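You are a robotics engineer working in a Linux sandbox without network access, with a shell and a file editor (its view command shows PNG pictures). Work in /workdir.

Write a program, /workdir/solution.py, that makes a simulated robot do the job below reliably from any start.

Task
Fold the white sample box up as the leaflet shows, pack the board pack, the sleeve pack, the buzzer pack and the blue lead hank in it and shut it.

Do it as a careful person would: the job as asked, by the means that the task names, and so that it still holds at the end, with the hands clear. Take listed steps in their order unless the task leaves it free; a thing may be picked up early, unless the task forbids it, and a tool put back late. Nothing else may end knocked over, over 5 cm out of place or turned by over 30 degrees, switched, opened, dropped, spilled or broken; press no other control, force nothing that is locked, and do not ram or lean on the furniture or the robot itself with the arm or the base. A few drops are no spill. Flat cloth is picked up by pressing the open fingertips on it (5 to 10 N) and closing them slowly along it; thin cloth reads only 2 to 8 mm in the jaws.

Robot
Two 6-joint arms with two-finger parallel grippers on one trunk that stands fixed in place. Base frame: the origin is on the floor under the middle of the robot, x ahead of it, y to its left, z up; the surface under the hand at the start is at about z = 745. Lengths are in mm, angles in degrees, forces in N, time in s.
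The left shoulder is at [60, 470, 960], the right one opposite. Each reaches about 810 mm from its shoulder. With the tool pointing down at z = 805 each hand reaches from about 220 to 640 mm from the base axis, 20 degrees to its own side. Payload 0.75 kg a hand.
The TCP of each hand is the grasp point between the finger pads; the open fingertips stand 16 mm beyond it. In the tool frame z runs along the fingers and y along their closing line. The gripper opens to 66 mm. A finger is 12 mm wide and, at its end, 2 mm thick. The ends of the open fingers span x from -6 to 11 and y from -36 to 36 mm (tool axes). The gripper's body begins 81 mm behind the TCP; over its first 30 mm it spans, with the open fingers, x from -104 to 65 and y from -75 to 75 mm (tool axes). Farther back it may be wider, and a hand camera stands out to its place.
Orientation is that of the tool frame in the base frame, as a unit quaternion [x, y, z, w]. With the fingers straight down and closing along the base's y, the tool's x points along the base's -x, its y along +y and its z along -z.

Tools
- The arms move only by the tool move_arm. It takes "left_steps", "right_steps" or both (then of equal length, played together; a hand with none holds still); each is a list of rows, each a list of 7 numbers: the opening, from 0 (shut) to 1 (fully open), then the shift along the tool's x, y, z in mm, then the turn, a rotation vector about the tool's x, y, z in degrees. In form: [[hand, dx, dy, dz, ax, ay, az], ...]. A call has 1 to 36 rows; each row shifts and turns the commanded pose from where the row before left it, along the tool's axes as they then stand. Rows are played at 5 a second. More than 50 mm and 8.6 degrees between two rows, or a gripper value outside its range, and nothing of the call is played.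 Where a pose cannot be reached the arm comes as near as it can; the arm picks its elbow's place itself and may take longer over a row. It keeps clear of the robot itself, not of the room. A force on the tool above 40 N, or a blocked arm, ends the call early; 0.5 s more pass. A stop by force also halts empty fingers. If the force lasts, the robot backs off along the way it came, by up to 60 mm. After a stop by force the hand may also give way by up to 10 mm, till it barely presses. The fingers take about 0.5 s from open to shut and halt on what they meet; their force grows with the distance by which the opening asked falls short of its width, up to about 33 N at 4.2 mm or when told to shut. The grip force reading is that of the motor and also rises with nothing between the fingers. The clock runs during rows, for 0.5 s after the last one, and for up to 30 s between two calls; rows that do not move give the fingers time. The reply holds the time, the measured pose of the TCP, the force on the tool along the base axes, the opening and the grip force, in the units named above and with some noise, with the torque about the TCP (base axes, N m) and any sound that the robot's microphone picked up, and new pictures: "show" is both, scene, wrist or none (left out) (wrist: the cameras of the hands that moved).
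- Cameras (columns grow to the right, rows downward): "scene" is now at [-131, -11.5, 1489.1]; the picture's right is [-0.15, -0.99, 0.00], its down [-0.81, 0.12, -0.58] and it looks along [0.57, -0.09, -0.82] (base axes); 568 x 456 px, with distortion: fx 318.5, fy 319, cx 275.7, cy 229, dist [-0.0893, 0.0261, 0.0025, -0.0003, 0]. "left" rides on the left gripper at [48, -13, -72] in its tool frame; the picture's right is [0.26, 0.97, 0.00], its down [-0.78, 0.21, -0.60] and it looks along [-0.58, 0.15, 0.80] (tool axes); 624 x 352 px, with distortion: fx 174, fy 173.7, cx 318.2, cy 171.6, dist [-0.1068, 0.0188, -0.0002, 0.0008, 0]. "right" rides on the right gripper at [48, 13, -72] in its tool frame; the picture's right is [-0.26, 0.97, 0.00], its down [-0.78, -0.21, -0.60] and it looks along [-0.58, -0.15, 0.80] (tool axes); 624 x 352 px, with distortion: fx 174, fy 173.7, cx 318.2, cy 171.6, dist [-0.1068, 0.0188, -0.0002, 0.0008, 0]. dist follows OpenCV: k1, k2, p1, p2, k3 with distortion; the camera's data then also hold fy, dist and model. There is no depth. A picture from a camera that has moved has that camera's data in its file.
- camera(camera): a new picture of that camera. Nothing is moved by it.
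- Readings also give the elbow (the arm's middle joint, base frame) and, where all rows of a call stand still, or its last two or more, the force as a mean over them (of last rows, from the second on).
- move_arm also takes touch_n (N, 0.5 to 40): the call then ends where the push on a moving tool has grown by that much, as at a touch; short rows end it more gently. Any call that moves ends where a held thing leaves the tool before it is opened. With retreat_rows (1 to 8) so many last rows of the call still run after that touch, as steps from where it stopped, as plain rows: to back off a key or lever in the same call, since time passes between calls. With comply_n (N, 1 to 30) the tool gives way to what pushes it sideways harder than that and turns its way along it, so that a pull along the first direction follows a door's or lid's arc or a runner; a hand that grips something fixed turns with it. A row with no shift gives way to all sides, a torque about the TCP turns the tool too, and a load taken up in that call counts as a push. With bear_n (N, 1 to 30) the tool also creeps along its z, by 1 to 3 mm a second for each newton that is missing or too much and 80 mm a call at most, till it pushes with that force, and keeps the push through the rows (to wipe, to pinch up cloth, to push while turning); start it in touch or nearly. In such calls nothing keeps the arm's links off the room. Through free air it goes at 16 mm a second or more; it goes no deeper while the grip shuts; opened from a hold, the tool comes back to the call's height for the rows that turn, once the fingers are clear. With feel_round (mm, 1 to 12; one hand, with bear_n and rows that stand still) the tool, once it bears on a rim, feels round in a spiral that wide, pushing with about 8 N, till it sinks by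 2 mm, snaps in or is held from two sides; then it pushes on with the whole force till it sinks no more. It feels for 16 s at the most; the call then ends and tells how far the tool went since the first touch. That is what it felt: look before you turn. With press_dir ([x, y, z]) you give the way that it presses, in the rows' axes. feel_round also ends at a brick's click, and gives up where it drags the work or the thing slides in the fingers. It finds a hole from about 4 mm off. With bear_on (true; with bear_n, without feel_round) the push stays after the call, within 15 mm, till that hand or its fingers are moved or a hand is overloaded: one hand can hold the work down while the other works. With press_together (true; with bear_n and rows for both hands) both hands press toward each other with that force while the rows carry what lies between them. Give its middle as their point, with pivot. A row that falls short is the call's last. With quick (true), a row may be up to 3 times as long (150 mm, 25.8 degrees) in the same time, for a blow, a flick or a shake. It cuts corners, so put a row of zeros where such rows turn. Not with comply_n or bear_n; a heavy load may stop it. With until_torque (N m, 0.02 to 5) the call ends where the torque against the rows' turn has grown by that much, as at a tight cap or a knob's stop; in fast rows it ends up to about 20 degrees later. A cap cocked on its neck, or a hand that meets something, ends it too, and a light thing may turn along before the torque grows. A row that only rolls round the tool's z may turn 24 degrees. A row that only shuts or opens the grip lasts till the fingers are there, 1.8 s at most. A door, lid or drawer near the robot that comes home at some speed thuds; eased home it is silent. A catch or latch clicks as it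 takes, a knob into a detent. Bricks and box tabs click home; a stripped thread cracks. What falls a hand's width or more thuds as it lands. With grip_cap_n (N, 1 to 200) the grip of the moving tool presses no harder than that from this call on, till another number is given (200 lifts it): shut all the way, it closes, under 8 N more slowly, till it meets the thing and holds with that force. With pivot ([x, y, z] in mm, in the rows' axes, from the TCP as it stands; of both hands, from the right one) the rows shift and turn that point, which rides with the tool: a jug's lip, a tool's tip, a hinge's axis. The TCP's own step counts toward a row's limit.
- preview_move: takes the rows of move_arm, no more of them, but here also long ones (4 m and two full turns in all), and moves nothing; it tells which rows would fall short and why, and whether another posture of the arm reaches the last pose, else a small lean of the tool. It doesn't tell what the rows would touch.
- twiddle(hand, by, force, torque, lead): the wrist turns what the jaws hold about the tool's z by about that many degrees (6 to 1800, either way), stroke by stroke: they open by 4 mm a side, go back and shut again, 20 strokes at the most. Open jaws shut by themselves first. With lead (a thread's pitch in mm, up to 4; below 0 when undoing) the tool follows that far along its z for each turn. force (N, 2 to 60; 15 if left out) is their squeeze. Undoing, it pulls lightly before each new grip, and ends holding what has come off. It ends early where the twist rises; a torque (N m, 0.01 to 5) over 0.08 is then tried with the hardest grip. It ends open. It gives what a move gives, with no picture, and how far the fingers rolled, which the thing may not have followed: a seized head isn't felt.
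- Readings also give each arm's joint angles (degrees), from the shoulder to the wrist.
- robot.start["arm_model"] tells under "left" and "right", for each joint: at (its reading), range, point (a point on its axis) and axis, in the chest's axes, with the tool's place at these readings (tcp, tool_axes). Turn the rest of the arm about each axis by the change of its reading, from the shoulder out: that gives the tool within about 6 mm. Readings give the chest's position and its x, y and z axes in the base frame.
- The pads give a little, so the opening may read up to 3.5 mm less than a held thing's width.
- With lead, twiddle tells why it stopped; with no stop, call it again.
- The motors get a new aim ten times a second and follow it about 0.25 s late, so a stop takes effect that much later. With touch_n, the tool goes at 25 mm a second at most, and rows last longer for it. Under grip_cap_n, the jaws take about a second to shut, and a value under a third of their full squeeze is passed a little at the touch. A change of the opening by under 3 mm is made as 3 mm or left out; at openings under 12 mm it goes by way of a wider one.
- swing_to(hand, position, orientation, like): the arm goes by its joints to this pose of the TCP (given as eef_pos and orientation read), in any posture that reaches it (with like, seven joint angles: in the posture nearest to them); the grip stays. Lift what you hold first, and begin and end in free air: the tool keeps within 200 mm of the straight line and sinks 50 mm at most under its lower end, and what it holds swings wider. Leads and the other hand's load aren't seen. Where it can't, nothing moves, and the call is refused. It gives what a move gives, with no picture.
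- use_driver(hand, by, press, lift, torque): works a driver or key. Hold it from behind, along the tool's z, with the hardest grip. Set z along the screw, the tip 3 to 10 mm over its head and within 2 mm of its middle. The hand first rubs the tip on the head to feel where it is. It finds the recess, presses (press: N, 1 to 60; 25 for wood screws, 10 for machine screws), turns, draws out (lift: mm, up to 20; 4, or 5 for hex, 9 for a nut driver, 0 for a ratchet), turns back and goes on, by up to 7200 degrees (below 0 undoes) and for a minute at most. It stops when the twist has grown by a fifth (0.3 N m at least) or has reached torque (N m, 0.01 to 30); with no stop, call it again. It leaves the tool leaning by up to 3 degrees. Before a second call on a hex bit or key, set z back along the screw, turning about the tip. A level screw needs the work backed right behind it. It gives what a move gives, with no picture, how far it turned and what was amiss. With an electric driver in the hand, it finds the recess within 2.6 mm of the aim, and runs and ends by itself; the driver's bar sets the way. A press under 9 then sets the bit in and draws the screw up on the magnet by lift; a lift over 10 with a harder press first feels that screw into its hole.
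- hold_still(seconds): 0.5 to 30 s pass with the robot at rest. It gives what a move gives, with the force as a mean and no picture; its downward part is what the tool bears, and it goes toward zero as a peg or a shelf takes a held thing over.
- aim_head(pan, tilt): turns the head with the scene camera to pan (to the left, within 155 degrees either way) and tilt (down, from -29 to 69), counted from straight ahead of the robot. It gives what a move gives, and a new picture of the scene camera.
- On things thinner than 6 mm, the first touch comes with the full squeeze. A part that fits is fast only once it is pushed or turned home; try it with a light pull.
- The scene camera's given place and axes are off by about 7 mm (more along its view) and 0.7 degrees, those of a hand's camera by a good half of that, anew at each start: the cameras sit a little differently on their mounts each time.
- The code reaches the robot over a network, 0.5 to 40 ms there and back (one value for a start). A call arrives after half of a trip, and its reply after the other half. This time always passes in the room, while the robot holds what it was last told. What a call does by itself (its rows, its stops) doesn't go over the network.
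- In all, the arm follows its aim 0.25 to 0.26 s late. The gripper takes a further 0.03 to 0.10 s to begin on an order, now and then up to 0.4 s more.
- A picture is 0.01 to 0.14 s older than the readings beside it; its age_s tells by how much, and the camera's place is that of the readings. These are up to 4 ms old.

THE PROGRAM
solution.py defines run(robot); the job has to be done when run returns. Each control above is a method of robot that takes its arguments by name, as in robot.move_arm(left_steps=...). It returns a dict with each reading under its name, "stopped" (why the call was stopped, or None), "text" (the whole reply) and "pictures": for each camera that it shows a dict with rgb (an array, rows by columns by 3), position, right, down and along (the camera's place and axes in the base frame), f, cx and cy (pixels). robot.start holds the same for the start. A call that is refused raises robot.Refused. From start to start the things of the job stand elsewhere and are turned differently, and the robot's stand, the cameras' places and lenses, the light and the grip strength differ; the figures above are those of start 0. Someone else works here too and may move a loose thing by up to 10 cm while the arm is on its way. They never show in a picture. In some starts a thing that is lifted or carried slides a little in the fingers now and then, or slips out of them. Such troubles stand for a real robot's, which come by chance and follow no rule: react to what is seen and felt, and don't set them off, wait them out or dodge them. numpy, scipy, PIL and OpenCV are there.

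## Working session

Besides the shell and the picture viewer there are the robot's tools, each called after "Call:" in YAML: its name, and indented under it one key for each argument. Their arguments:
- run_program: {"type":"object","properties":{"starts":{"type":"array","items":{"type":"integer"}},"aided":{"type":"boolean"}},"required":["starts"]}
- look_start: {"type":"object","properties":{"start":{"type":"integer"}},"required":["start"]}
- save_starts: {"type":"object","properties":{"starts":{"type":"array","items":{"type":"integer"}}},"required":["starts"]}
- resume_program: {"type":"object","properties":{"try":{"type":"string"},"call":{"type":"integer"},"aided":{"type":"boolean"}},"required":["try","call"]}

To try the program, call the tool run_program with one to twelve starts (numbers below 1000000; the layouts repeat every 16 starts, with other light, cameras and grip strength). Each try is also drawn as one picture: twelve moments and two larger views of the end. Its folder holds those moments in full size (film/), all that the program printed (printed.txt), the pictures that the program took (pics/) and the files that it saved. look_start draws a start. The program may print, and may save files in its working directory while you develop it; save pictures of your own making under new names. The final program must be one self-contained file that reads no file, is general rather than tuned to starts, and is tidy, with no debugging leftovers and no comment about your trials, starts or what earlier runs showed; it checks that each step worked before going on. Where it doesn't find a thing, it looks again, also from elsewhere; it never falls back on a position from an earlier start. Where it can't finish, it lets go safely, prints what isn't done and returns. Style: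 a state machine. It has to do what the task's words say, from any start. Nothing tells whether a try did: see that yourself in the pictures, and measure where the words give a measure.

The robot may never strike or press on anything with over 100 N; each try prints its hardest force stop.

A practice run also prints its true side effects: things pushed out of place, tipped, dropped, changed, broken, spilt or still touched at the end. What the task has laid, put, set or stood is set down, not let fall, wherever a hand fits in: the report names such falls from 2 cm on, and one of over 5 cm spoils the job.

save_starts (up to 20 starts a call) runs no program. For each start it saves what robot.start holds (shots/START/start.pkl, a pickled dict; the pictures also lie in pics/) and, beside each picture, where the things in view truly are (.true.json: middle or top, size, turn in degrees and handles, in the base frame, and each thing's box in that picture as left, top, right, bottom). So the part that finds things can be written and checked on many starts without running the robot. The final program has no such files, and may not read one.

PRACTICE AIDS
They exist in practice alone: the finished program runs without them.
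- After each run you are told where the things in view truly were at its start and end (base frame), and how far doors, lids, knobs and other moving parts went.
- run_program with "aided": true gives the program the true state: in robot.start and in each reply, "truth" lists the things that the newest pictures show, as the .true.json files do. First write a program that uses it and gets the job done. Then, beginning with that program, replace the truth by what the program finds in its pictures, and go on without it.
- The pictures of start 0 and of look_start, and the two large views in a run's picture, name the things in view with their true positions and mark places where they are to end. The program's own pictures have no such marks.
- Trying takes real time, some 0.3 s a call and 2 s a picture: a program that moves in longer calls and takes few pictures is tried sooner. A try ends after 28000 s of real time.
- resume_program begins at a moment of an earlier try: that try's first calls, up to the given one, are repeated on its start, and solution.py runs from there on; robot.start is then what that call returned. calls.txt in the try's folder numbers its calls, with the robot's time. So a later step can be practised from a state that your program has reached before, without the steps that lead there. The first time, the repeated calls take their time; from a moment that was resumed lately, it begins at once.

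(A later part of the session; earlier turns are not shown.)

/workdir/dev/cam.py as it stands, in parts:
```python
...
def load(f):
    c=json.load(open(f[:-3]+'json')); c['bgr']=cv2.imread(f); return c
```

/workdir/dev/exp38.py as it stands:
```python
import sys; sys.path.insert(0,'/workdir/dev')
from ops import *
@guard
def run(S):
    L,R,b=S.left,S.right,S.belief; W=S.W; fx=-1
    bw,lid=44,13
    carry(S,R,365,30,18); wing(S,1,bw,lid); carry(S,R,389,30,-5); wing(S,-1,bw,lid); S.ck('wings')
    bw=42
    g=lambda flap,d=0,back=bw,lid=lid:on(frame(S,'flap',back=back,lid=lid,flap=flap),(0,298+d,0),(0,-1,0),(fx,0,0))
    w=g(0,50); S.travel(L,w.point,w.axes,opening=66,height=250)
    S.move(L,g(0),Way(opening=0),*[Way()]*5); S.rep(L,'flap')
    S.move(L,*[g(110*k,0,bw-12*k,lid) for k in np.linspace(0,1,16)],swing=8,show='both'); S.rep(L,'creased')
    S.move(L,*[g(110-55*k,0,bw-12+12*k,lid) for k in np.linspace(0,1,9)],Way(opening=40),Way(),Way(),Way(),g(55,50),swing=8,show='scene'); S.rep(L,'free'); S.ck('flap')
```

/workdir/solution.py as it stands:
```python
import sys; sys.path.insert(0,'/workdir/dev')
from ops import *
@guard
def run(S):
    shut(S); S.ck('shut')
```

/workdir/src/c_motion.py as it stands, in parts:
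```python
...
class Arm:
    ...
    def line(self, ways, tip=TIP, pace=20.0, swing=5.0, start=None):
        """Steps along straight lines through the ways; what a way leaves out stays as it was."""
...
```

View /workdir/v/a.png

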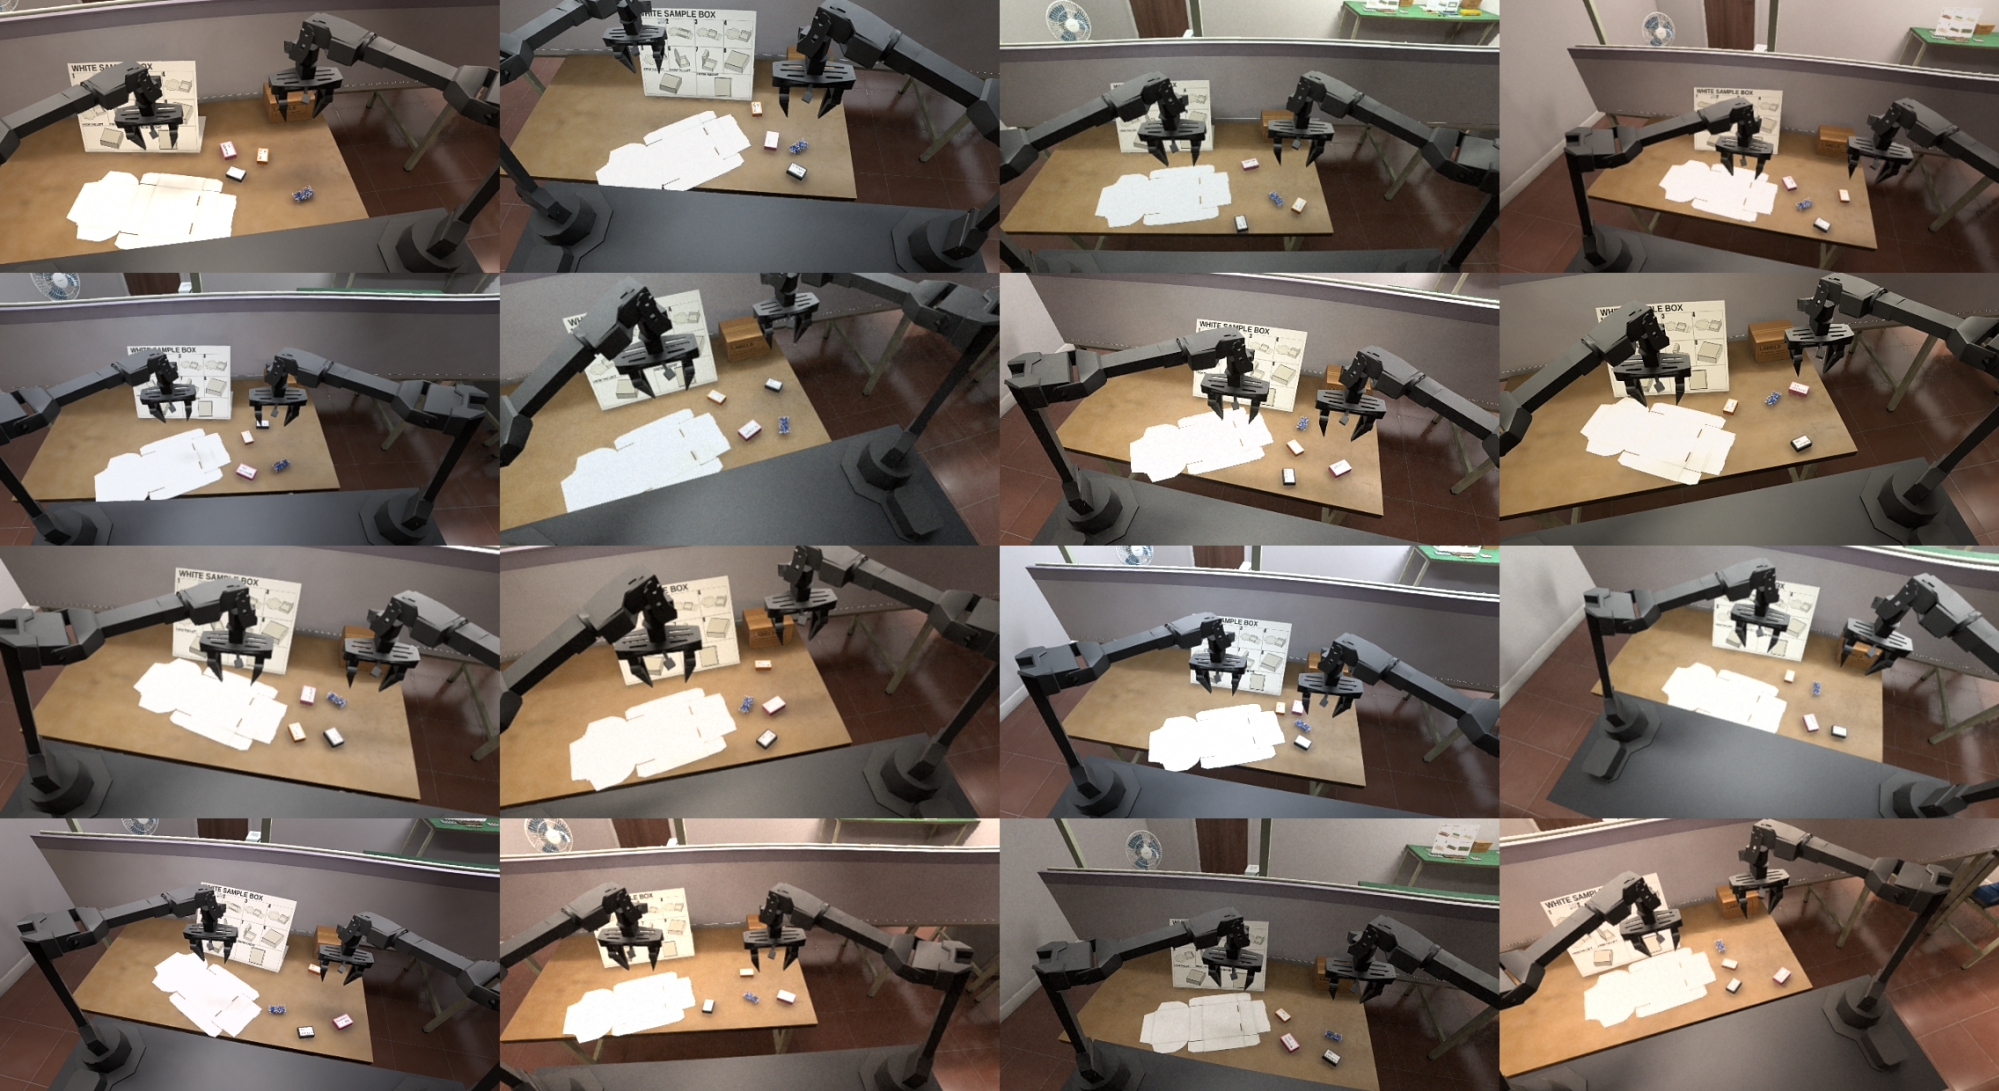

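```bash
cd /workdir && python3 - <<'E'
import cv2,json,numpy as np
N=['board pack','sleeve pack','buzzer pack','blue lead hank']
rows=[]
for cam,h in (('right',34),('scene',20)):
  for n in N:
    row=[]
    for s in range(16):
        im=cv2.imread(f'shots/{s}/pics/000_{cam}.png'); d=json.load(open(f'shots/{s}/pics/000_{cam}.true.json'))
        d=d if isinstance(d,list) else d.get('things')
        t=[t for t in d if t['name']==n]
        if not t: row.append(np.zeros((100,100,3),np.uint8)); continue
        k=[k for k in t[0] if 'box' in k or 'pix' in k][0]; b=t[0][k]; c=(int((b[0]+b[2])/2),int((b[1]+b[3])/2)); tt=t[0]
        row.append(cv2.resize(cv2.getRectSubPix(im,(2*h,2*h),c),(100,100),interpolation=cv2.INTER_CUBIC))
    rows.append(np.hstack(row))
print(tt)
cv2.imwrite('v/a.png',np.vstack(rows))
import pickle
for s in range(16):
    st=pickle.load(open(f'shots/{s}/start.pkl','rb')); c=st['pictures']['scene']; print(s,np.round(c['position']),round(c['f']),st.get('head pan, tilt'),np.round(st['left_eef_pos']),np.round(st['right_eef_pos']),st['chest position'])
print(st.keys())
E
```

```text
Traceback (most recent call last):
  File "<stdin>", line 12, in <module>
IndexError: list index out of range
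```

```bash
cd /workdir && python3 - <<'E'
import json
d=json.load(open('shots/0/pics/000_scene.true.json')); print(type(d), str(d)[:900])
E
```

```text
<class 'dict'> {'time_s': 0.0, 'things': [{'name': 'white sample box', 'centre': [323.0, 157.0, 746.0], 'size': [173.0, 158.0, 3.0], 'yaw': -15.0, 'tilt': 0, 'foot_top_z': [745.0, 748.0], 'box': [156, 231, 231, 295]}, {'name': 'board pack', 'centre': [537.0, -38.0, 755.0], 'size': [66.0, 42.0, 20.0], 'yaw': 11.0, 'tilt': 0, 'foot_top_z': [745.0, 765.0], 'box': [250, 180, 269, 203]}, {'name': 'white sample box inside', 'top': [324.0, 158.0, 748.0], 'size': [146.0, 121.0], 'yaw': -15.0}, {'name': 'sleeve pack', 'centre': [432.0, -53.0, 754.0], 'size': [56.0, 40.0, 18.0], 'yaw': 56.0, 'tilt': 0, 'foot_top_z': [745.0, 763.0], 'box': [256, 208, 280, 228]}, {'name': 'buzzer pack', 'centre': [495.0, -153.0, 754.0], 'size': [58.0, 36.0, 18.0], 'yaw': -14.0, 'tilt': 0, 'foot_top_z': [745.0, 763.0], 'box': [292, 189, 305, 207]}, {'name': 'blue lead hank', 'centre': [323.0, -251.0, 755.0], 'size': [66.0, 36.0, 20
```

```bash
cd /workdir && python3 - <<'E'
import cv2,json,numpy as np
N=['board pack','sleeve pack','buzzer pack','blue lead hank']
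rows=[]
for cam,h in (('right',34),('scene',20)):
  for n in N:
    row=[]
    for s in range(16):
        im=cv2.imread(f'shots/{s}/pics/000_{cam}.png'); d=json.load(open(f'shots/{s}/pics/000_{cam}.true.json'))['things']
        t=[t for t in d if t['name']==n and 'box' in t]
        if not t: row.append(np.zeros((100,100,3),np.uint8)); continue
        b=t[0]['box']; c=(int((b[0]+b[2])/2),int((b[1]+b[3])/2))
        row.append(cv2.resize(cv2.getRectSubPix(im,(2*h,2*h),c),(100,100),interpolation=cv2.INTER_CUBIC))
    rows.append(np.hstack(row))
cv2.imwrite('v/a.png',np.vstack(rows))
import pickle
for s in range(16):
    st=pickle.load(open(f'shots/{s}/start.pkl','rb')); c=st['pictures']['scene']; print(s,np.round(c['position']),round(c['f']),st.get('head pan, tilt'),np.round(st['left_eef_pos']),np.round(st['right_eef_pos']),st['chest position'])
print(st.keys())
E
```

```text
0 [-131.  -12. 1489.] 318 [-8.5, 54.9] [391. 147. 974.] [ 364. -206. 1049.] [-0.1, 0.0, 959.9]
1 [-139.    5. 1480.] 300 [4.4, 61.8] [ 451.  308. 1020.] [ 274.  -95. 1068.] [-0.1, -0.1, 960.0]
2 [-124.    2. 1496.] 273 [1.1, 49.8] [ 321.  150. 1060.] [ 328. -134. 1053.] [0.1, 0.1, 959.9]
3 [-126.   19. 1498.] 262 [13.1, 48.6] [ 336.  111. 1027.] [ 358. -216. 1063.] [-0.2, 0.1, 960.0]
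4 [-130.   -4. 1489.] 266 [-2.6, 55.2] [378. 178. 989.] [ 333. -120. 1004.] [0.0, 0.1, 959.9]
5 [-140.  -20. 1482.] 309 [-17.0, 60.7] [ 290.   17. 1058.] [ 394. -289. 1031.] [-0.1, 0.1, 959.8]
6 [-131.   19. 1491.] 301 [14.2, 53.4] [ 321.  150. 1026.] [ 338. -103. 1009.] [-0.0, 0.0, 960.2]
7 [-134.  -16. 1487.] 326 [-12.0, 56.4] [ 348.   66. 1026.] [ 379. -299. 1026.] [0.1, 0.0, 960.0]
8 [-133.   14. 1488.] 332 [10.6, 56.0] [ 338.  104. 1007.] [ 372. -190. 1012.] [-0.0, 0.0, 960.0]
9 [-133.  -14. 1487.] 323 [-11.1, 56.2] [ 284.   57. 1078.] [ 375. -243. 1063.] [-0.0, -0.1, 960.0]
10 [-128.   16. 1493.] 270 [11.1, 51.8] [ 376.  182. 1014.] [ 338. -107. 1020.] [0.1, 0.1, 959.8]
11 [-144.   19. 1478.] 246 [16.8, 63.5] [ 338.  106. 1040.] [ 312. -168. 1080.] [-0.1, 0.1, 960.0]
12 [-131.   15. 1490.] 262 [11.4, 54.5] [ 366.  202. 1001.] [ 383. -169.  972.] [0.0, 0.0, 960.1]
13 [-127.   -5. 1493.] 271 [-3.7, 52.1] [ 348.  232. 1066.] [ 334. -118. 1054.] [0.2, -0.0, 960.0]
14 [-125.   16. 1498.] 257 [11.1, 48.5] [ 325.  141. 1044.] [ 310. -169. 1069.] [-0.0, -0.1, 959.9]
15 [-141.  -22. 1481.] 260 [-18.8, 60.9] [ 348.   66. 1014.] [ 355. -222. 1062.] [-0.1, 0.1, 960.0]
dict_keys(['stopped', 'text', 'time', 'left_eef_pos', 'left_orientation', 'left_contact_force', 'left_wrist_torque', 'left_opening', 'left_gripper_force', 'left_joint angles', 'left_elbow', 'right_eef_pos', 'right_orientation', 'right_contact_force', 'right_wrist_torque', 'right_opening', 'right_gripper_force', 'right_joint angles', 'right_elbow', 'chest position', 'chest axes', 'head pan, tilt', 'pictures', 'arm_model'])
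```

View /workdir/v/a.png

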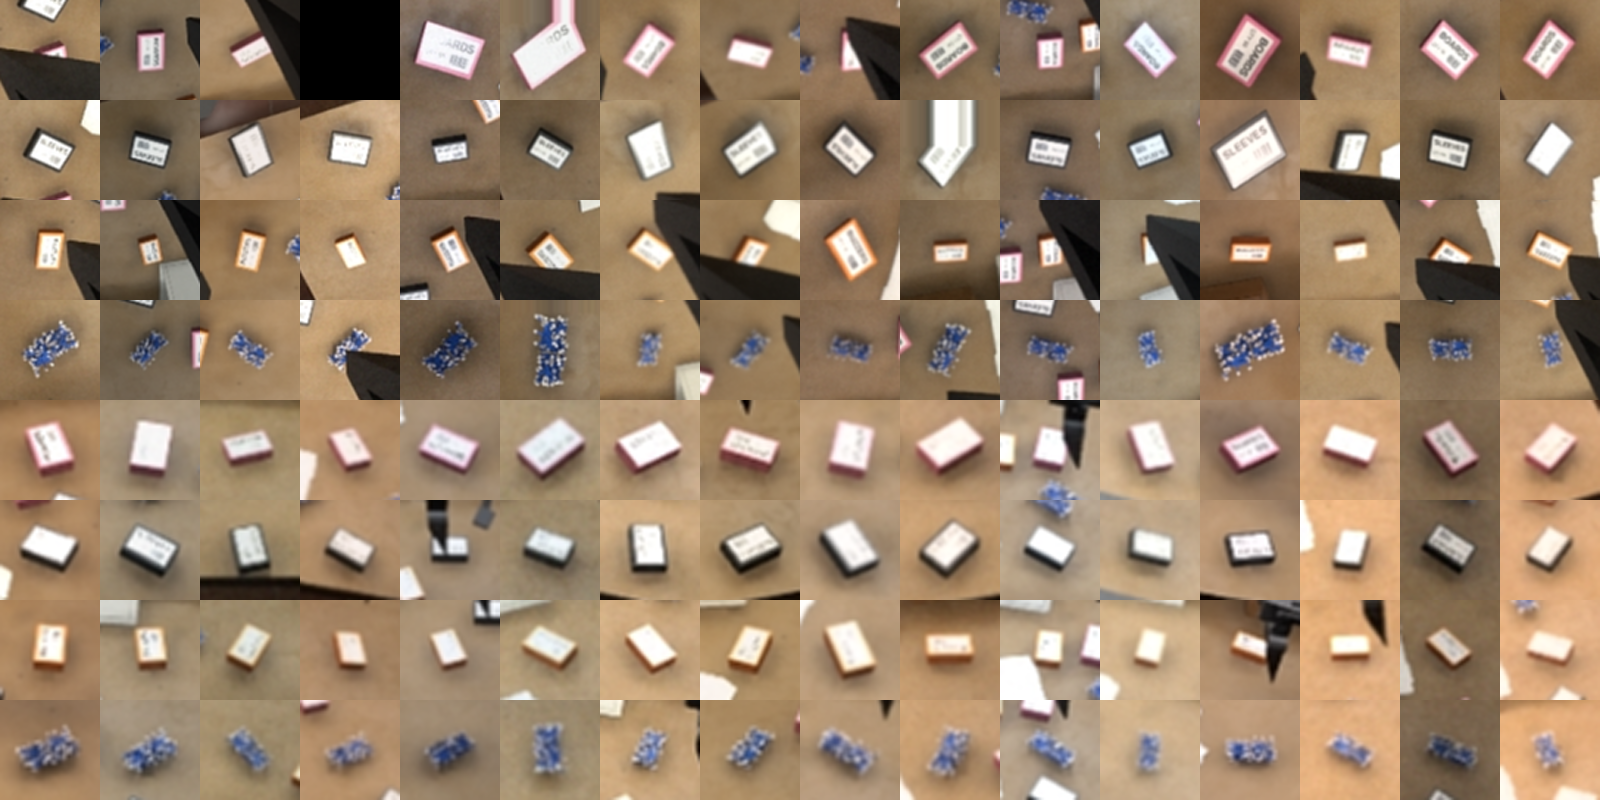

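```bash
cd /workdir && python3 - <<'E'
import cv2,json,numpy as np
N=['board pack','sleeve pack','buzzer pack','blue lead hank']
out=[]
for cam in ('right','scene'):
  row=[]
  for n in N:
    P=np.full((400,400,3),128,np.uint8); Q=P.copy()
    for s in range(16):
        im=cv2.GaussianBlur(cv2.imread(f'shots/{s}/pics/000_{cam}.png').astype('f4'),(0,0),.7)+6; d=json.load(open(f'shots/{s}/pics/000_{cam}.true.json'))['things']
        t=[t for t in d if t['name']==n and 'box' in t]
        if not t: continue
        b=np.maximum(t[0]['box'],0); big=im[max(0,b[1]-20):b[3]+20,max(0,b[0]-20):b[2]+20].reshape(-1,3); tab=np.median(big,0)
        px=im[b[1]:b[3],b[0]:b[2]].reshape(-1,3); L=np.log(px/tab)
        if n==N[0]: print(cam,s,tab[::-1].round(),np.log(tab[[2,0]]/tab[1]).round(2))
        for l in L[::2]:
            c=np.clip(np.exp(l)*[85,125,160],0,255).tolist()
            cv2.circle(P,(int(200+150*(l[2]-l[1])),int(280-150*(l[0]-l[1]))),1,c,-1)
            cv2.circle(Q,(int(120+120*(l[0]-l[2])),int(130-110*l[1])),1,c,-1)
    for k in np.arange(-2,2.1,.5):
        cv2.line(P,(int(200+150*k),0),(int(200+150*k),400),(90,)*3); cv2.line(P,(0,int(280-150*k)),(400,int(280-150*k)),(90,)*3)
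        cv2.line(Q,(int(120+120*k),0),(int(120+120*k),400),(90,)*3); cv2.line(Q,(0,int(130-110*k)),(400,int(130-110*k)),(90,)*3)
    row.append(P if n!=N[1] else np.hstack([P,Q]))
  out.append(np.hstack(row))
cv2.imwrite('v/a.png',cv2.resize(np.vstack(out),None,fx=.75,fy=.75,interpolation=cv2.INTER_AREA))
E
```

```text
right 0 [150. 122.  94.] [ 0.21 -0.26]
right 1 [127. 110.  89.] [ 0.14 -0.22]
right 2 [166. 136. 101.] [ 0.2 -0.3]
right 4 [136. 116.  97.] [ 0.17 -0.18]
right 5 [150. 128. 101.] [ 0.16 -0.24]
right 6 [164. 135. 100.] [ 0.19 -0.3 ]
right 7 [146. 121.  91.] [ 0.19 -0.29]
right 8 [145. 117.  90.] [ 0.22 -0.26]
right 9 [129. 107.  82.] [ 0.19 -0.27]
right 10 [135. 112.  93.] [ 0.18 -0.18]
right 11 [152. 136. 115.] [ 0.11 -0.17]
right 12 [116.  88.  62.] [ 0.28 -0.34]
right 13 [169. 138. 101.] [ 0.2  -0.31]
right 14 [142. 117.  90.] [ 0.19 -0.27]
right 15 [142. 111.  78.] [ 0.24 -0.36]
scene 0 [173. 136.  98.] [ 0.24 -0.33]
scene 1 [172. 153. 127.] [ 0.12 -0.18]
scene 2 [169. 147. 110.] [ 0.14 -0.29]
scene 3 [187. 149. 111.] [ 0.23 -0.29]
scene 4 [166. 144. 120.] [ 0.14 -0.18]
scene 5 [174. 153. 122.] [ 0.13 -0.23]
scene 6 [195. 164. 130.] [ 0.17 -0.24]
scene 7 [166. 137. 100.] [ 0.19 -0.32]
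scene 8 [190. 160. 126.] [ 0.17 -0.23]
scene 9 [188. 152. 115.] [ 0.21 -0.28]
scene 10 [182. 162. 139.] [ 0.12 -0.15]
scene 11 [201. 174. 145.] [ 0.14 -0.18]
scene 12 [157. 128. 104.] [ 0.2  -0.21]
scene 13 [221. 174. 129.] [ 0.24 -0.3 ]
scene 14 [132. 108.  82.] [ 0.19 -0.28]
scene 15 [212. 165. 124.] [ 0.25 -0.29]
```

View /workdir/v/a.png

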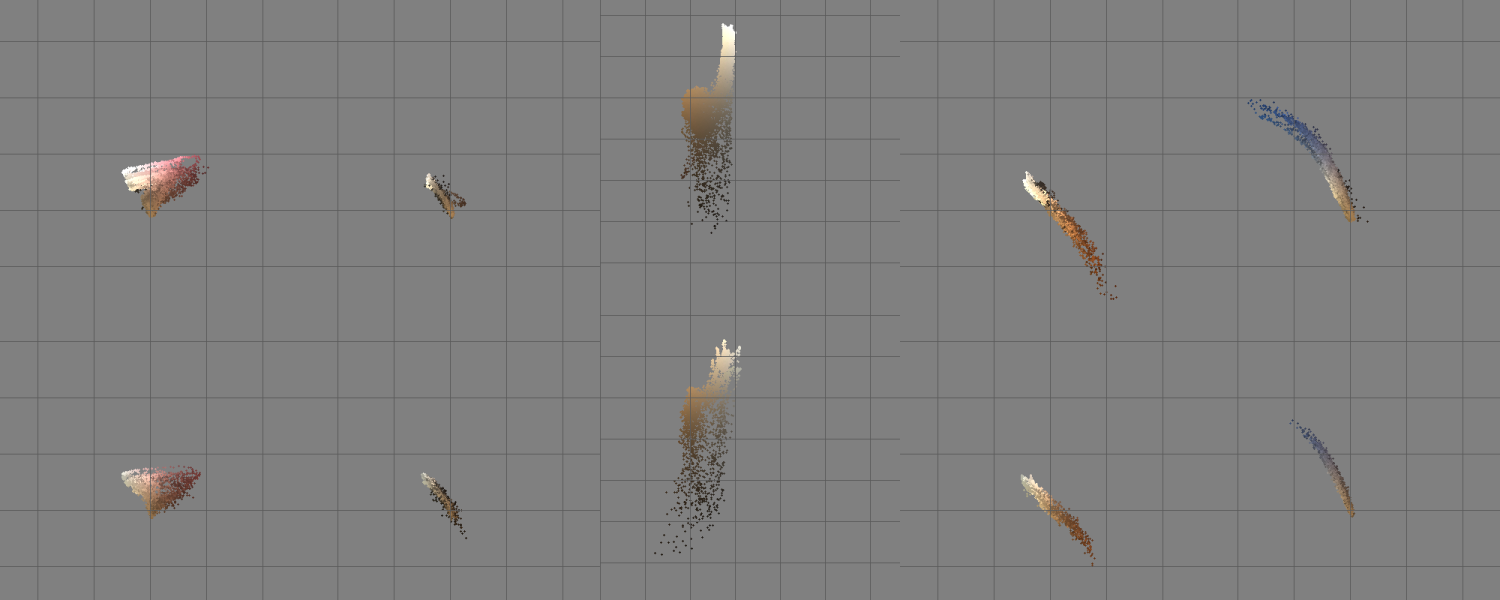

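```bash
cd /workdir && for f in runs/034_start9/solution.py runs/035_start9/solution.py runs/036_start9/solution.py dev/exp37.py dev/exp38.py; do echo "# $f"; tail -n +3 $f; done; cut -c1-230 runs/034_start9/printed.txt | grep -v "e held"; cut -c1-100,150-260 runs/037_start9/printed.txt
```

```text
# runs/034_start9/solution.py
@guard
def run(S):
    L,R,b=S.left,S.right,S.belief; W=S.W
    S.set(ls=73,rs=78)
    S.travel(L,W(90,0,24),S.T((0,0,-1),y=(1,0,0)),opening=44,height=70); S.move(L,Way(opening=0),Way(),Way(),Way(W(86.5,0,24))); carry(S,L,375,170,0)
    S.move(L,Way(opening=40),Way(),Way(),Way(W(90,0,90)))
    hold(S,R,-15,-180,(.25,.8,-1),(1,-.2,0),10,60)
    overfold(S,1); overfold(S,-1); S.ck('over')
    for s,e in ((1,1),(-1,1),(1,-1),(-1,-1)): ear(S,s,e)
    lift(S,R,60); S.travel(R,V(330,-200,900),DOWN)
    A=S.T((0,-.5,-1),x=(0,1,0))
    S.travel(L,W(-88,50,65),A,opening=44)
    S.move(L,Way(W(-88,28,26)),Way(opening=0),Way(),Way(),Way(W(-86.5,28,26)),pace=10); S.rep(L,'grip')
    carry(S,L,385,125,0); S.ck('held')
    front(S); S.ck('up'); roll(S); S.ck('front')
# runs/035_start9/solution.py
@guard
def run(S):
    L,R,b=S.left,S.right,S.belief; W=S.W; X=10
    roll(S); S.ck('pinch')
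    S.robot.hold_still(seconds=3); S.rep(R,'3s')
    S.move(R,Way(push=V(0,0,-8)),Way(),Way()); S.rep(R,'8')
    S.move(R,Way(push=V(0,0,-16)),Way(),Way()); S.rep(R,'16')
    S.robot.hold_still(seconds=3); S.rep(R,'3s')
    S.move(R,Way(W(X,-75.8,8),push=V(0,0,-16)),Way(),Way(),pace=3,show='wrist'); S.rep(R,'16')
    S.move(R,Way(push=0),Way(opening=16),Way(),Way(),Way(),show='wrist'); S.rep(R,'open')
    S.move(R,Way(opening=25),Way(),Way(),Way(W(X,-75.8,90)),show='both'); S.rep(R,'free'); S.ck('front')
# runs/036_start9/solution.py
@guard
def run(S):
    L,R,b=S.left,S.right,S.belief; W=S.W; X=10
    S.sync(); S.set(fw=90,top=75,inn=105)
    A=S.T((.25,.0,-1),x=(0,-1,0))
    A=S.T((0,.1,-1),x=(0,-1,0))
    S.travel(R,W(X,-74,65),A,opening=66,height=70)
    S.move(R,Way(W(X,-74,56)),Way(push=V(0,0,-6)),Way(),Way(),pace=4,show='wrist'); S.rep(R,'6')
    for F in (12,18,24):
        S.move(R,Way(push=V(0,0,-F)),Way(),Way()); S.rep(R,str(F))
    S.robot.hold_still(seconds=3); S.rep(R,'3s'); print(S.robot.last.get('text'))
    S.move(R,Way(push=0),Way(W(X,-74,90)),show='wrist'); S.rep(R,'free'); S.ck('pressed')
# dev/exp37.py
@guard
def run(S):
    L,R,b=S.left,S.right,S.belief; W=S.W; X=10
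    S.sync(); S.set(fw=90,top=85,inn=95,lw=0)
    g=front_grip(S); S.travel(R,g.point,g.axes,opening=40,height=80); S.move(R,Way(opening=0),Way(),Way(),Way()); S.rep(R,'grip')
    S.move(L,Way(opening=30),Way(),Way(),Way(W(-86.5,60,90)))
    P=30; fx=-1
    f=lambda p,back,lid,flap=0,d=0,**k:on(frame(S,'flap',p,back=back,lid=lid,flap=flap),(0,295+d,0),(0,-1,0),(fx,0,0),**k)
    w=f(P,-6,-4,d=55); S.travel(L,w.point,w.axes,opening=66,height=140)
    S.move(R,*[front_grip(S,p) for p in np.linspace(0,P,9)],show='both'); S.rep(R,'pitched')
    S.move(L,f(P,-6,-4),show='wrist'); S.move(L,Way(opening=0),*[Way()]*5); S.rep(L,'flap')
    K=np.linspace(0,1,22)
    both(S,L,[f(P*max(0,1-2*k),-6+94*k,-4+12*min(1,3*k)) for k in K],R,[front_grip(S,P*max(0,1-2*k)) for k in K],pace=30,swing=7); S.look('scene'); S.rep(L,'up')
    S.robot.hold_still(seconds=10); S.rep(L,'held')
    S.move(L,*[f(0,88-33*k,8+42*k) for k in np.linspace(0,1,8)],pace=30); S.robot.hold_still(seconds=3); S.rep(L,'lid')
    S.move(L,*[f(0,55-7*k,50-28*k) for k in np.linspace(0,1,6)],Way(opening=40),Way(),Way(),Way(),f(0,48,22,d=60),pace=30,show='scene'); S.rep(L,'free'); S.ck('lidup')
    t=S.robot.truth; bw,lid=(t['back wall']['now'],t['lid']['now']) if t else (48,22)
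    carry(S,R,365,30,18); wing(S,1,bw,lid); carry(S,R,389,30,-5); wing(S,-1,bw,lid); S.ck('wings')
    g=lambda flap,d=0,back=bw,lid=lid:on(frame(S,'flap',back=back,lid=lid,flap=flap),(0,298+d,0),(0,-1,0),(fx,0,0))
    w=g(0,50); S.travel(L,w.point,w.axes,opening=66,height=250)
    S.move(L,g(0),Way(opening=0),*[Way()]*5); S.rep(L,'flap')
    S.move(L,*[g(110*k,0,bw-18*k,lid-10*k) for k in np.linspace(0,1,16)],swing=8,show='both'); S.rep(L,'creased')
    S.move(L,*[g(110-55*k,0,bw-18+18*k,lid-10+10*k) for k in np.linspace(0,1,9)],Way(opening=40),Way(),Way(),Way(),g(55,50),swing=8,show='scene'); S.rep(L,'free'); S.ck('flap')
# dev/exp38.py
@guard
def run(S):
    L,R,b=S.left,S.right,S.belief; W=S.W; fx=-1
    bw,lid=44,13
    carry(S,R,365,30,18); wing(S,1,bw,lid); carry(S,R,389,30,-5); wing(S,-1,bw,lid); S.ck('wings')
    bw=42
    g=lambda flap,d=0,back=bw,lid=lid:on(frame(S,'flap',back=back,lid=lid,flap=flap),(0,298+d,0),(0,-1,0),(fx,0,0))
    w=g(0,50); S.travel(L,w.point,w.axes,opening=66,height=250)
    S.move(L,g(0),Way(opening=0),*[Way()]*5); S.rep(L,'flap')
    S.move(L,*[g(110*k,0,bw-12*k,lid) for k in np.linspace(0,1,16)],swing=8,show='both'); S.rep(L,'creased')
    S.move(L,*[g(110-55*k,0,bw-12+12*k,lid) for k in np.linspace(0,1,9)],Way(opening=40),Way(),Way(),Way(),g(55,50),swing=8,show='scene'); S.rep(L,'free'); S.ck('flap')
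resumed /workdir/runs/030_start9/ck.pkl sides
[59] carried l at [115.7  19.8  23.6] lag [-0.6  0.5  0.4] F [-12.   9.   2.] o 2.0 26.8 | box [377.0, 168.0, 747.0] 1.0 0 ls=72.5 bw=-0.4 rs=89.7
[64] over l at [52.  11.6 22.7] lag [ 3.1 -1.6 -3.5] F [17. -8. 15.] o 65.9 0.6 | box [370.0, 170.0, 746.0] 3.0 0 ls=72.5 rs=142.0 rfe=-9.2 rbe=-9.3
[65] held l at [52.  11.6 22.7] lag [ 3.1 -1.6 -3.5] F [ 5. -2. 13.] o 65.9 0.5 | box [367.0, 170.0, 746.0] 4.0 0 ls=72.5 rs=152.3 rfe=-49.9 rbe=-49.9
[66] free l at [110.1   9.6  80.8] lag [-0.1  0.4 -0.8] F [-12.   7.   1.] o 65.9 0.1 | box [366.0, 170.0, 747.0] 4.0 0 ls=72.5 rs=90.6 rfe=-22.7 rbe=-22.8
[68] over l at [-50.7   9.4  22.6] lag [-4.4  0.6 -3.4] F [-7.  1. 27.] o 66.1 0.8 | box [374.0, 168.0, 746.0] 1.0 0 ls=142.9 lfe=-10.5 lbe=-10.6 rs=90.6 rfe=-22.7 rbe=-22.8
[69] held l at [-50.7   9.4  22.6] lag [-4.4  0.6 -3.4] F [-3. -2. 15.] o 66.1 0.5 | box [374.0, 168.0, 746.0] 1.0 0 ls=155.8 lfe=-62.2 lbe=-62.1 rs=90.6 rfe=-22.7 rbe=-22.8
[70] free l at [-109.7    9.8   79.8] lag [-0.3  0.2  0.2] F [ 9. -8. -4.] o 65.9 0.0 | box [374.0, 168.0, 747.0] 1.0 0 ls=93.0 lfe=-33.6 lbe=-33.6 rs=90.6 rfe=-22.7 rbe?=-22.8
== checkpoint over: call 71 t=257.7
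[91] grip l at [-86.4  26.   28.9] lag [-0.1  2.  -2.9] F [-8.  5. 11.] o 2.0 27.1 | box [373.0, 166.0, 746.0] 2.0 0 ls=90.8 lfe=84.7 lbe=85.7 top=0.4 rs=89.6 rfe=87.3 rbe?=-22.8
[92] carried l at [-76.9 -14.4  28.8] lag [ 1.6  0.4 -2.8] F [-8.  9.  8.] o 2.0 26.8 | box [385.0, 124.0, 747.0] 1.0 0 ls=90.4 lfe=84.7 lbe?=85.7 top=0.4 rs=89.6 rfe=87.3 rbe?=-22.8
== checkpoint held: call 93 t=375.4
[96] under r at [  -9.7 -181.9   10. ] lag [-0.3 -0.1 -0. ] F [-8. -9.  5.] o 0.0 21.4 | box [385.0, 121.0, 771.0] 0.0 6 ls=86.9 lfe=84.7 lbe?=85.7 top=0.4 rs=89.6 rfe=87.3 rbe?=-22.8 lid=0.6
[97] ramp r at [  -3.4 -153.2   28.5] lag [-1.6  3.2  1.5] F [-10. -14.   7.] o 0.0 21.4 | box [387.0, 127.0, 746.0] 2.0 0 ls=90.3 lfe=85.1 lbe?=85.7 fw=26.3 top=12.1 in=10.9 rs=89.6 rfe=87.3 rbe?=-22.8
[98] up r at [  8.6 -79.9  40.5] lag [ 1.4 -3.1 -0.5] F [-11. -18.   5.] o 0.0 21.5 | box [389.0, 127.0, 746.0] 3.0 0 ls=90.2 lfe=90.0 lbe?=85.7 fw=90.5 top=1.3 in=1.4 rs=89.4 rfe=90.0 rbe?=-22.8
[100] carried l at [-84.8 -70.3  28.9] lag [-1.1  1.  -2.9] F [-6.  9.  6.] o 2.0 27.3 | box [388.0, 23.0, 747.0] 0.0 0 ls=89.9 lfe=86.4 lbe?=85.7 fw=41.3 top=1.4 in=1.3 rs=89.4 rfe=87.4 rbe?=-22.8
== checkpoint up: call 101 t=392.4
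[102] again r at [ 10.3 -86.   37.4] lag [-0.3  3.   2.6] F [-10. -11.   4.] o 0.0 21.5 | box [389.0, 23.0, 747.0] 0.0 0 ls=90.0 lfe=89.3 lbe?=85.7 fw=85.1 top=1.3 in=1.4 rs=89.3 rfe=89.3 rbe?=-22.8
[103] over r at [  5.5 -39.4  53.6] lag [ 4.5 -0.6  2.9] F [-13. -14.   5.] o 50.5 0.3 | box [392.0, 29.0, 746.0] 3.0 0 ls=90.1 lfe=89.2 lbe?=85.7 fw=81.7 top=88.1 in=11.5 rs=89.3 lw=1.4 rfe=89.0 rbe?=-22.8
[104] down r at [  8.8 -56.8  23.2] lag [1.2 9.4 6.5] F [0. 6. 6.] o 40.5 1.6 | box [391.0, 24.0, 747.0] 1.0 0 ls=89.7 lfe=89.5 lbe?=85.7 fw=88.0 top=82.4 in=71.4 rs=90.0 lw=1.4 rfe=89.5 rbe?=-22.8
[105] pinch r at [ 12.3 -77.9  20.1] lag [-2.3  2.1 -3.1] F [11. 12. -2.] o 8.3 26.9 | box [390.0, 22.0, 746.0] 0.0 0 ls=89.6 lfe=89.7 lbe?=85.7 fw=90.1 top=69.4 in=110.6 rs=90.0 lw=1.4 rfe=89.7 rbe=87.6
[106] free r at [ 11.3 -76.6  89.1] lag [-1.3  0.8  0.9] F [-0. -1. -8.] o 23.0 0.0 | box [388.0, 20.0, 747.0] -1.0 0 ls=89.4 lfe=86.7 lbe=85.6 fw=49.7 top=45.3 in=55.4 rs=90.0 lw?=1.4 rfe=87.5 rbe=87.5
== checkpoint front: call 107 t=406.2
resumed /workdir/runs/036_start9/ck.pkl pressed
[124] grip r at [ -0.4 -76.5  20.2] lag [0.4 0.8 1.3] F [-5. -8.  5.] o 8.4 26.5 | box [389.0, 21.0,top=83.8 in=96.7 rs=89.9 lw=1.3 rfe?=89.6 rbe=87.6
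[127] pitched r at [ -0.1 -86.9  19.1] lag [ 0.1 -0.2  1.9] F [  9.   9. -10.] o 8.4 27.1 | box [3896 fw=89.6 top=83.8 in=96.7 bw=-1.8 rs=89.9 lw?=1.3 rfe?=89.6 rbe=87.6 lid=-0.7
[129] flap l at [ -1.7 258.  157.2] lag [1.7 0.6 1. ] F [0. 2. 4.] o 2.0 26.9 | box [391.0, 9.0, 786p=83.8 in=96.7 bw?=-1.8 rs=89.9 lw=1.3 rfe?=89.6 rbe?=87.6 lid=-3.3 flap=-0.9
[131] up l at [ -0.4  63.8 215.4] lag [ 0.4 -0.3  1.2] F [0. 0. 0.] o 2.0 None | box [390.0, 23.0, 7top=83.8 in=96.8 bw=86.2 rs=89.9 lw=1.3 rfe?=89.6 rbe?=87.6 lid=10.7 flap=-1.0
[132] held l at [ -0.4  63.8 215.4] lag [ 0.4 -0.3  1.2] F [-6.  8. -1.] o 2.0 27.0 | box [391.0, 2390.0 top=83.7 in=96.8 bw=88.3 rs=89.9 lw=1.3 rfe?=89.6 rbe?=87.6 lid=8.6 flap=-1.0
[134] lid l at [ -1.7  63.4 211.7] lag [ 1.7  2.3 -9.1] F [-9. 10.  5.] o 2.0 26.8 | box [391.0, 23.9.6 top=83.6 in=96.9 bw=84.6 rs=89.9 lw=1.3 rfe?=89.6 rbe?=87.6 lid=13.9 flap=5.9
[135] free l at [  0.1 189.5 249.6] lag [-0.1  0.7  1.2] F [ 0. -1. -7.] o 39.9 0.0 | box [391.0, 249.7 top=83.6 in=96.9 bw=41.7 rs=89.9 lw?=1.3 rfe?=89.6 rbe=88.1 lid=13.1 flap=0.6
== checkpoint lidup: call 136 t=479.3
[137] carried r at [  0.6 -63.7  20.4] lag [-1.1  0.2  1.1] F [ -8. -11.   3.] o 8.4 26.8 | box [3691 fw=89.6 top=83.6 in=96.9 bw=40.7 rs=89.9 lw?=1.3 rfe?=89.6 rbe=88.0 lid?=13.1 flap=0.6
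[139] at wing l at [111.5 179.  122.6] lag [0.5 0.4 1.1] F [ 2. -0.  5.] o 65.9 0.1 | box [369.0, 329.6 top=83.5 in=97.0 bw?=40.7 rs=89.9 lw?=1.3 rfe?=89.6 rbe=88.0 lid=12.9 flap=0.6
[140] twisted l at [ 56.8 169.3 131. ] lag [-1.3 -1.5  0.8] F [10. -7. -4.] o 2.2 27.0 | box [369.0,fw=89.6 top=83.3 in=97.2 bw=43.9 rs=89.9 lw?=1.3 rfe?=89.6 rbe=88.0 lid=7.8 rw=146.7 flap=-32.6
[141] held l at [ 56.8 169.3 131. ] lag [-1.3 -1.5  0.8] F [ 6. -2. -4.] o 2.2 26.6 | box [370.0, 3389.7 top=83.3 in=97.2 bw=44.3 rs=89.9 lw?=1.3 rfe?=89.6 rbe=88.0 lid=7.0 rw=147.1 flap=-32.4
[142] free l at [ 82.7 165.8 200.3] lag [-0.7 -0.3 -0.3] F [ 0. -0. -7.] o 30.0 0.0 | box [370.0, 339.6 top=83.2 in=97.3 bw?=44.3 rs=89.9 lw?=1.3 rfe?=89.6 rbe=88.0 lid=9.8 rw=87.9 flap=-16.3
[143] carried r at [ -9.1 -77.   21.2] lag [-0.5 -2.1  0.3] F [ -9. -16.   3.] o 8.4 26.6 | box [3861 fw=89.9 top=83.2 in=97.3 bw?=44.3 rs=89.9 lw=1.2 rfe?=89.6 rbe?=88.0 lid=9.8 rw=87.9 flap=-16.3
TROUBLE the left arm does not reach [266. 246. 906.]
[('h.py', 181), ('solution.py', 20), ('ops.py', 158), ('h.py', 97), ('c_motion.py', 105)]
```

```bash
cd /workdir && ls && wc -l src/*.py dev/*.py && cat src/a_base.py
```

```text
__pycache__
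dev
dry.py
mont.py
pics
runs
shots
show.py
solution.py
src
start0
v
  115 src/a_base.py
  248 src/b_model.py
  163 src/c_motion.py
  128 dev/arm.py
   58 dev/calib.py
    9 dev/cam.py
   20 dev/exp20.py
   26 dev/exp23.py
    7 dev/exp25.py
   29 dev/exp31.py
   25 dev/exp37.py
   13 dev/exp38.py
   43 dev/fit1.py
   27 dev/fit2.py
   13 dev/fit3.py
  183 dev/h.py
   30 dev/kin.py
  191 dev/ops.py
   15 dev/plot.py
   19 dev/t1.py
   29 dev/t2.py
   37 dev/t3.py
   31 dev/t4.py
   17 dev/t5.py
   25 dev/t6.py
   27 dev/t7.py
   27 dev/t8.py
   30 dev/t9.py
   18 dev/vis.py
 1603 total
from collections import namedtuple

import numpy as np
import cv2
from scipy.ndimage import map_coordinates
from scipy.spatial.transform import Rotation

rad, deg, norm = np.radians, np.degrees, np.linalg.norm
TABLE = 745.0


class Trouble(Exception):
    """A step did not come off."""


# ---------------------------------------------------------------- geometry

def V(*a):
    return np.array(a, float)


EX, EY, EZ = np.eye(3)


def unit(v):
    return np.asarray(v, float) / norm(v)


def turn(v):
    """Rotation matrix of a rotation vector."""
    return cv2.Rodrigues(np.asarray(v, float))[0]


def rotvec(R):
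    return Rotation.from_matrix(R).as_rotvec()


def ry(a):
    c, s = np.cos(a), np.sin(a)
    return np.array([[c, 0, s], [0, 1, 0], [-s, 0, c]])


def rz(a):
    c, s = np.cos(a), np.sin(a)
    return np.array([[c, -s, 0], [s, c, 0], [0, 0, 1]])


def wrap(a):
    return (a + np.pi) % (2 * np.pi) - np.pi


def tool(z, x=None, y=None):
    """Tool axes with the fingers along z and the x or y axis as near as may be to the one given."""
    z = unit(z)
    x = unit(np.cross(y, z)) if x is None else unit(x - z * (z @ x))
    return np.c_[x, np.cross(z, x), z]


DOWN = tool(-EZ, x=-EX)

# ---------------------------------------------------------------- arm kinematics

SIDE = {'left': 1, 'right': -1}
UPPER, CRANK, FORE, HAND = np.hypot(300, 60), np.arctan2(60, 300), 300.0, 199.7
LOW = rad([-173, -102, 6, -172, -103, -172])
HIGH = rad([173, 68, 170, 172, 124, 172])


def shoulder(hand):
    return V(60, 470 * SIDE[hand], 960)


def chain(hand, q):
    """TCP, tool axes, and a point and the direction of each joint's axis."""
    s, o = SIDE[hand], shoulder(hand)
    R0 = rz(-s * q[0])
    elbow = o + (R0 @ ry(q[1] + CRANK))[:, 2] * UPPER
    R1 = R0 @ ry(q[1] + q[2])
    wrist = elbow + R1[:, 2] * FORE
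    R2 = R1 @ rz(-s * q[3])
    R = R2 @ ry(q[4]) @ rz(-s * q[5])
    points = np.array([o, o, elbow, wrist, wrist, wrist])
    axes = np.array([-s * EZ, R0[:, 1], R0[:, 1], -s * R1[:, 2], R2[:, 1], -s * R[:, 2]])
    return wrist + R[:, 2] * HAND, R, points, axes


def forward(hand, q):
    return chain(hand, q)[:2]


def inverse(hand, p, R, near):
    """The joint angles nearest to `near` for a pose, or None if it is too far off."""
    s = SIDE[hand]
    w = p - R[:, 2] * HAND - shoulder(hand)
    r = np.hypot(w[0], w[1])
    d = np.hypot(r, w[2])
    if not 50 < d < UPPER + FORE - 0.5:
        return None
    az, slope = np.arctan2(w[1], w[0]), np.arctan2(r, w[2])
    q1 = slope - np.arccos((UPPER ** 2 + d * d - FORE ** 2) / (2 * UPPER * d)) - CRANK
    q2 = slope + np.arccos((FORE ** 2 + d * d - UPPER ** 2) / (2 * FORE * d)) - q1
    M = (rz(az) @ ry(q1 + q2)).T @ R
    q4 = np.arccos(np.clip(M[2, 2], -1, 1))
    q3, q5 = np.arctan2(M[1, 2], M[0, 2]), np.arctan2(M[2, 1], -M[2, 0])
    both = [V(-s * az, q1, q2, wrap(-s * q3 + k * np.pi), (1 - 2 * k) * q4, wrap(-s * q5 + k * np.pi))
            for k in (0, 1)]
    return min(both, key=lambda q: np.abs(q - near).sum())


def read_joints(reply, hand):
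    q = rad(np.delete(np.array(reply[hand + '_joint angles'], float), 2))
    R = Rotation.from_quat(reply[hand + '_orientation']).as_matrix()
    finer = inverse(hand, V(*reply[hand + '_eef_pos']), R, q)
    return finer if finer is not None and np.abs(finer - q).max() < rad(0.3) else q
```

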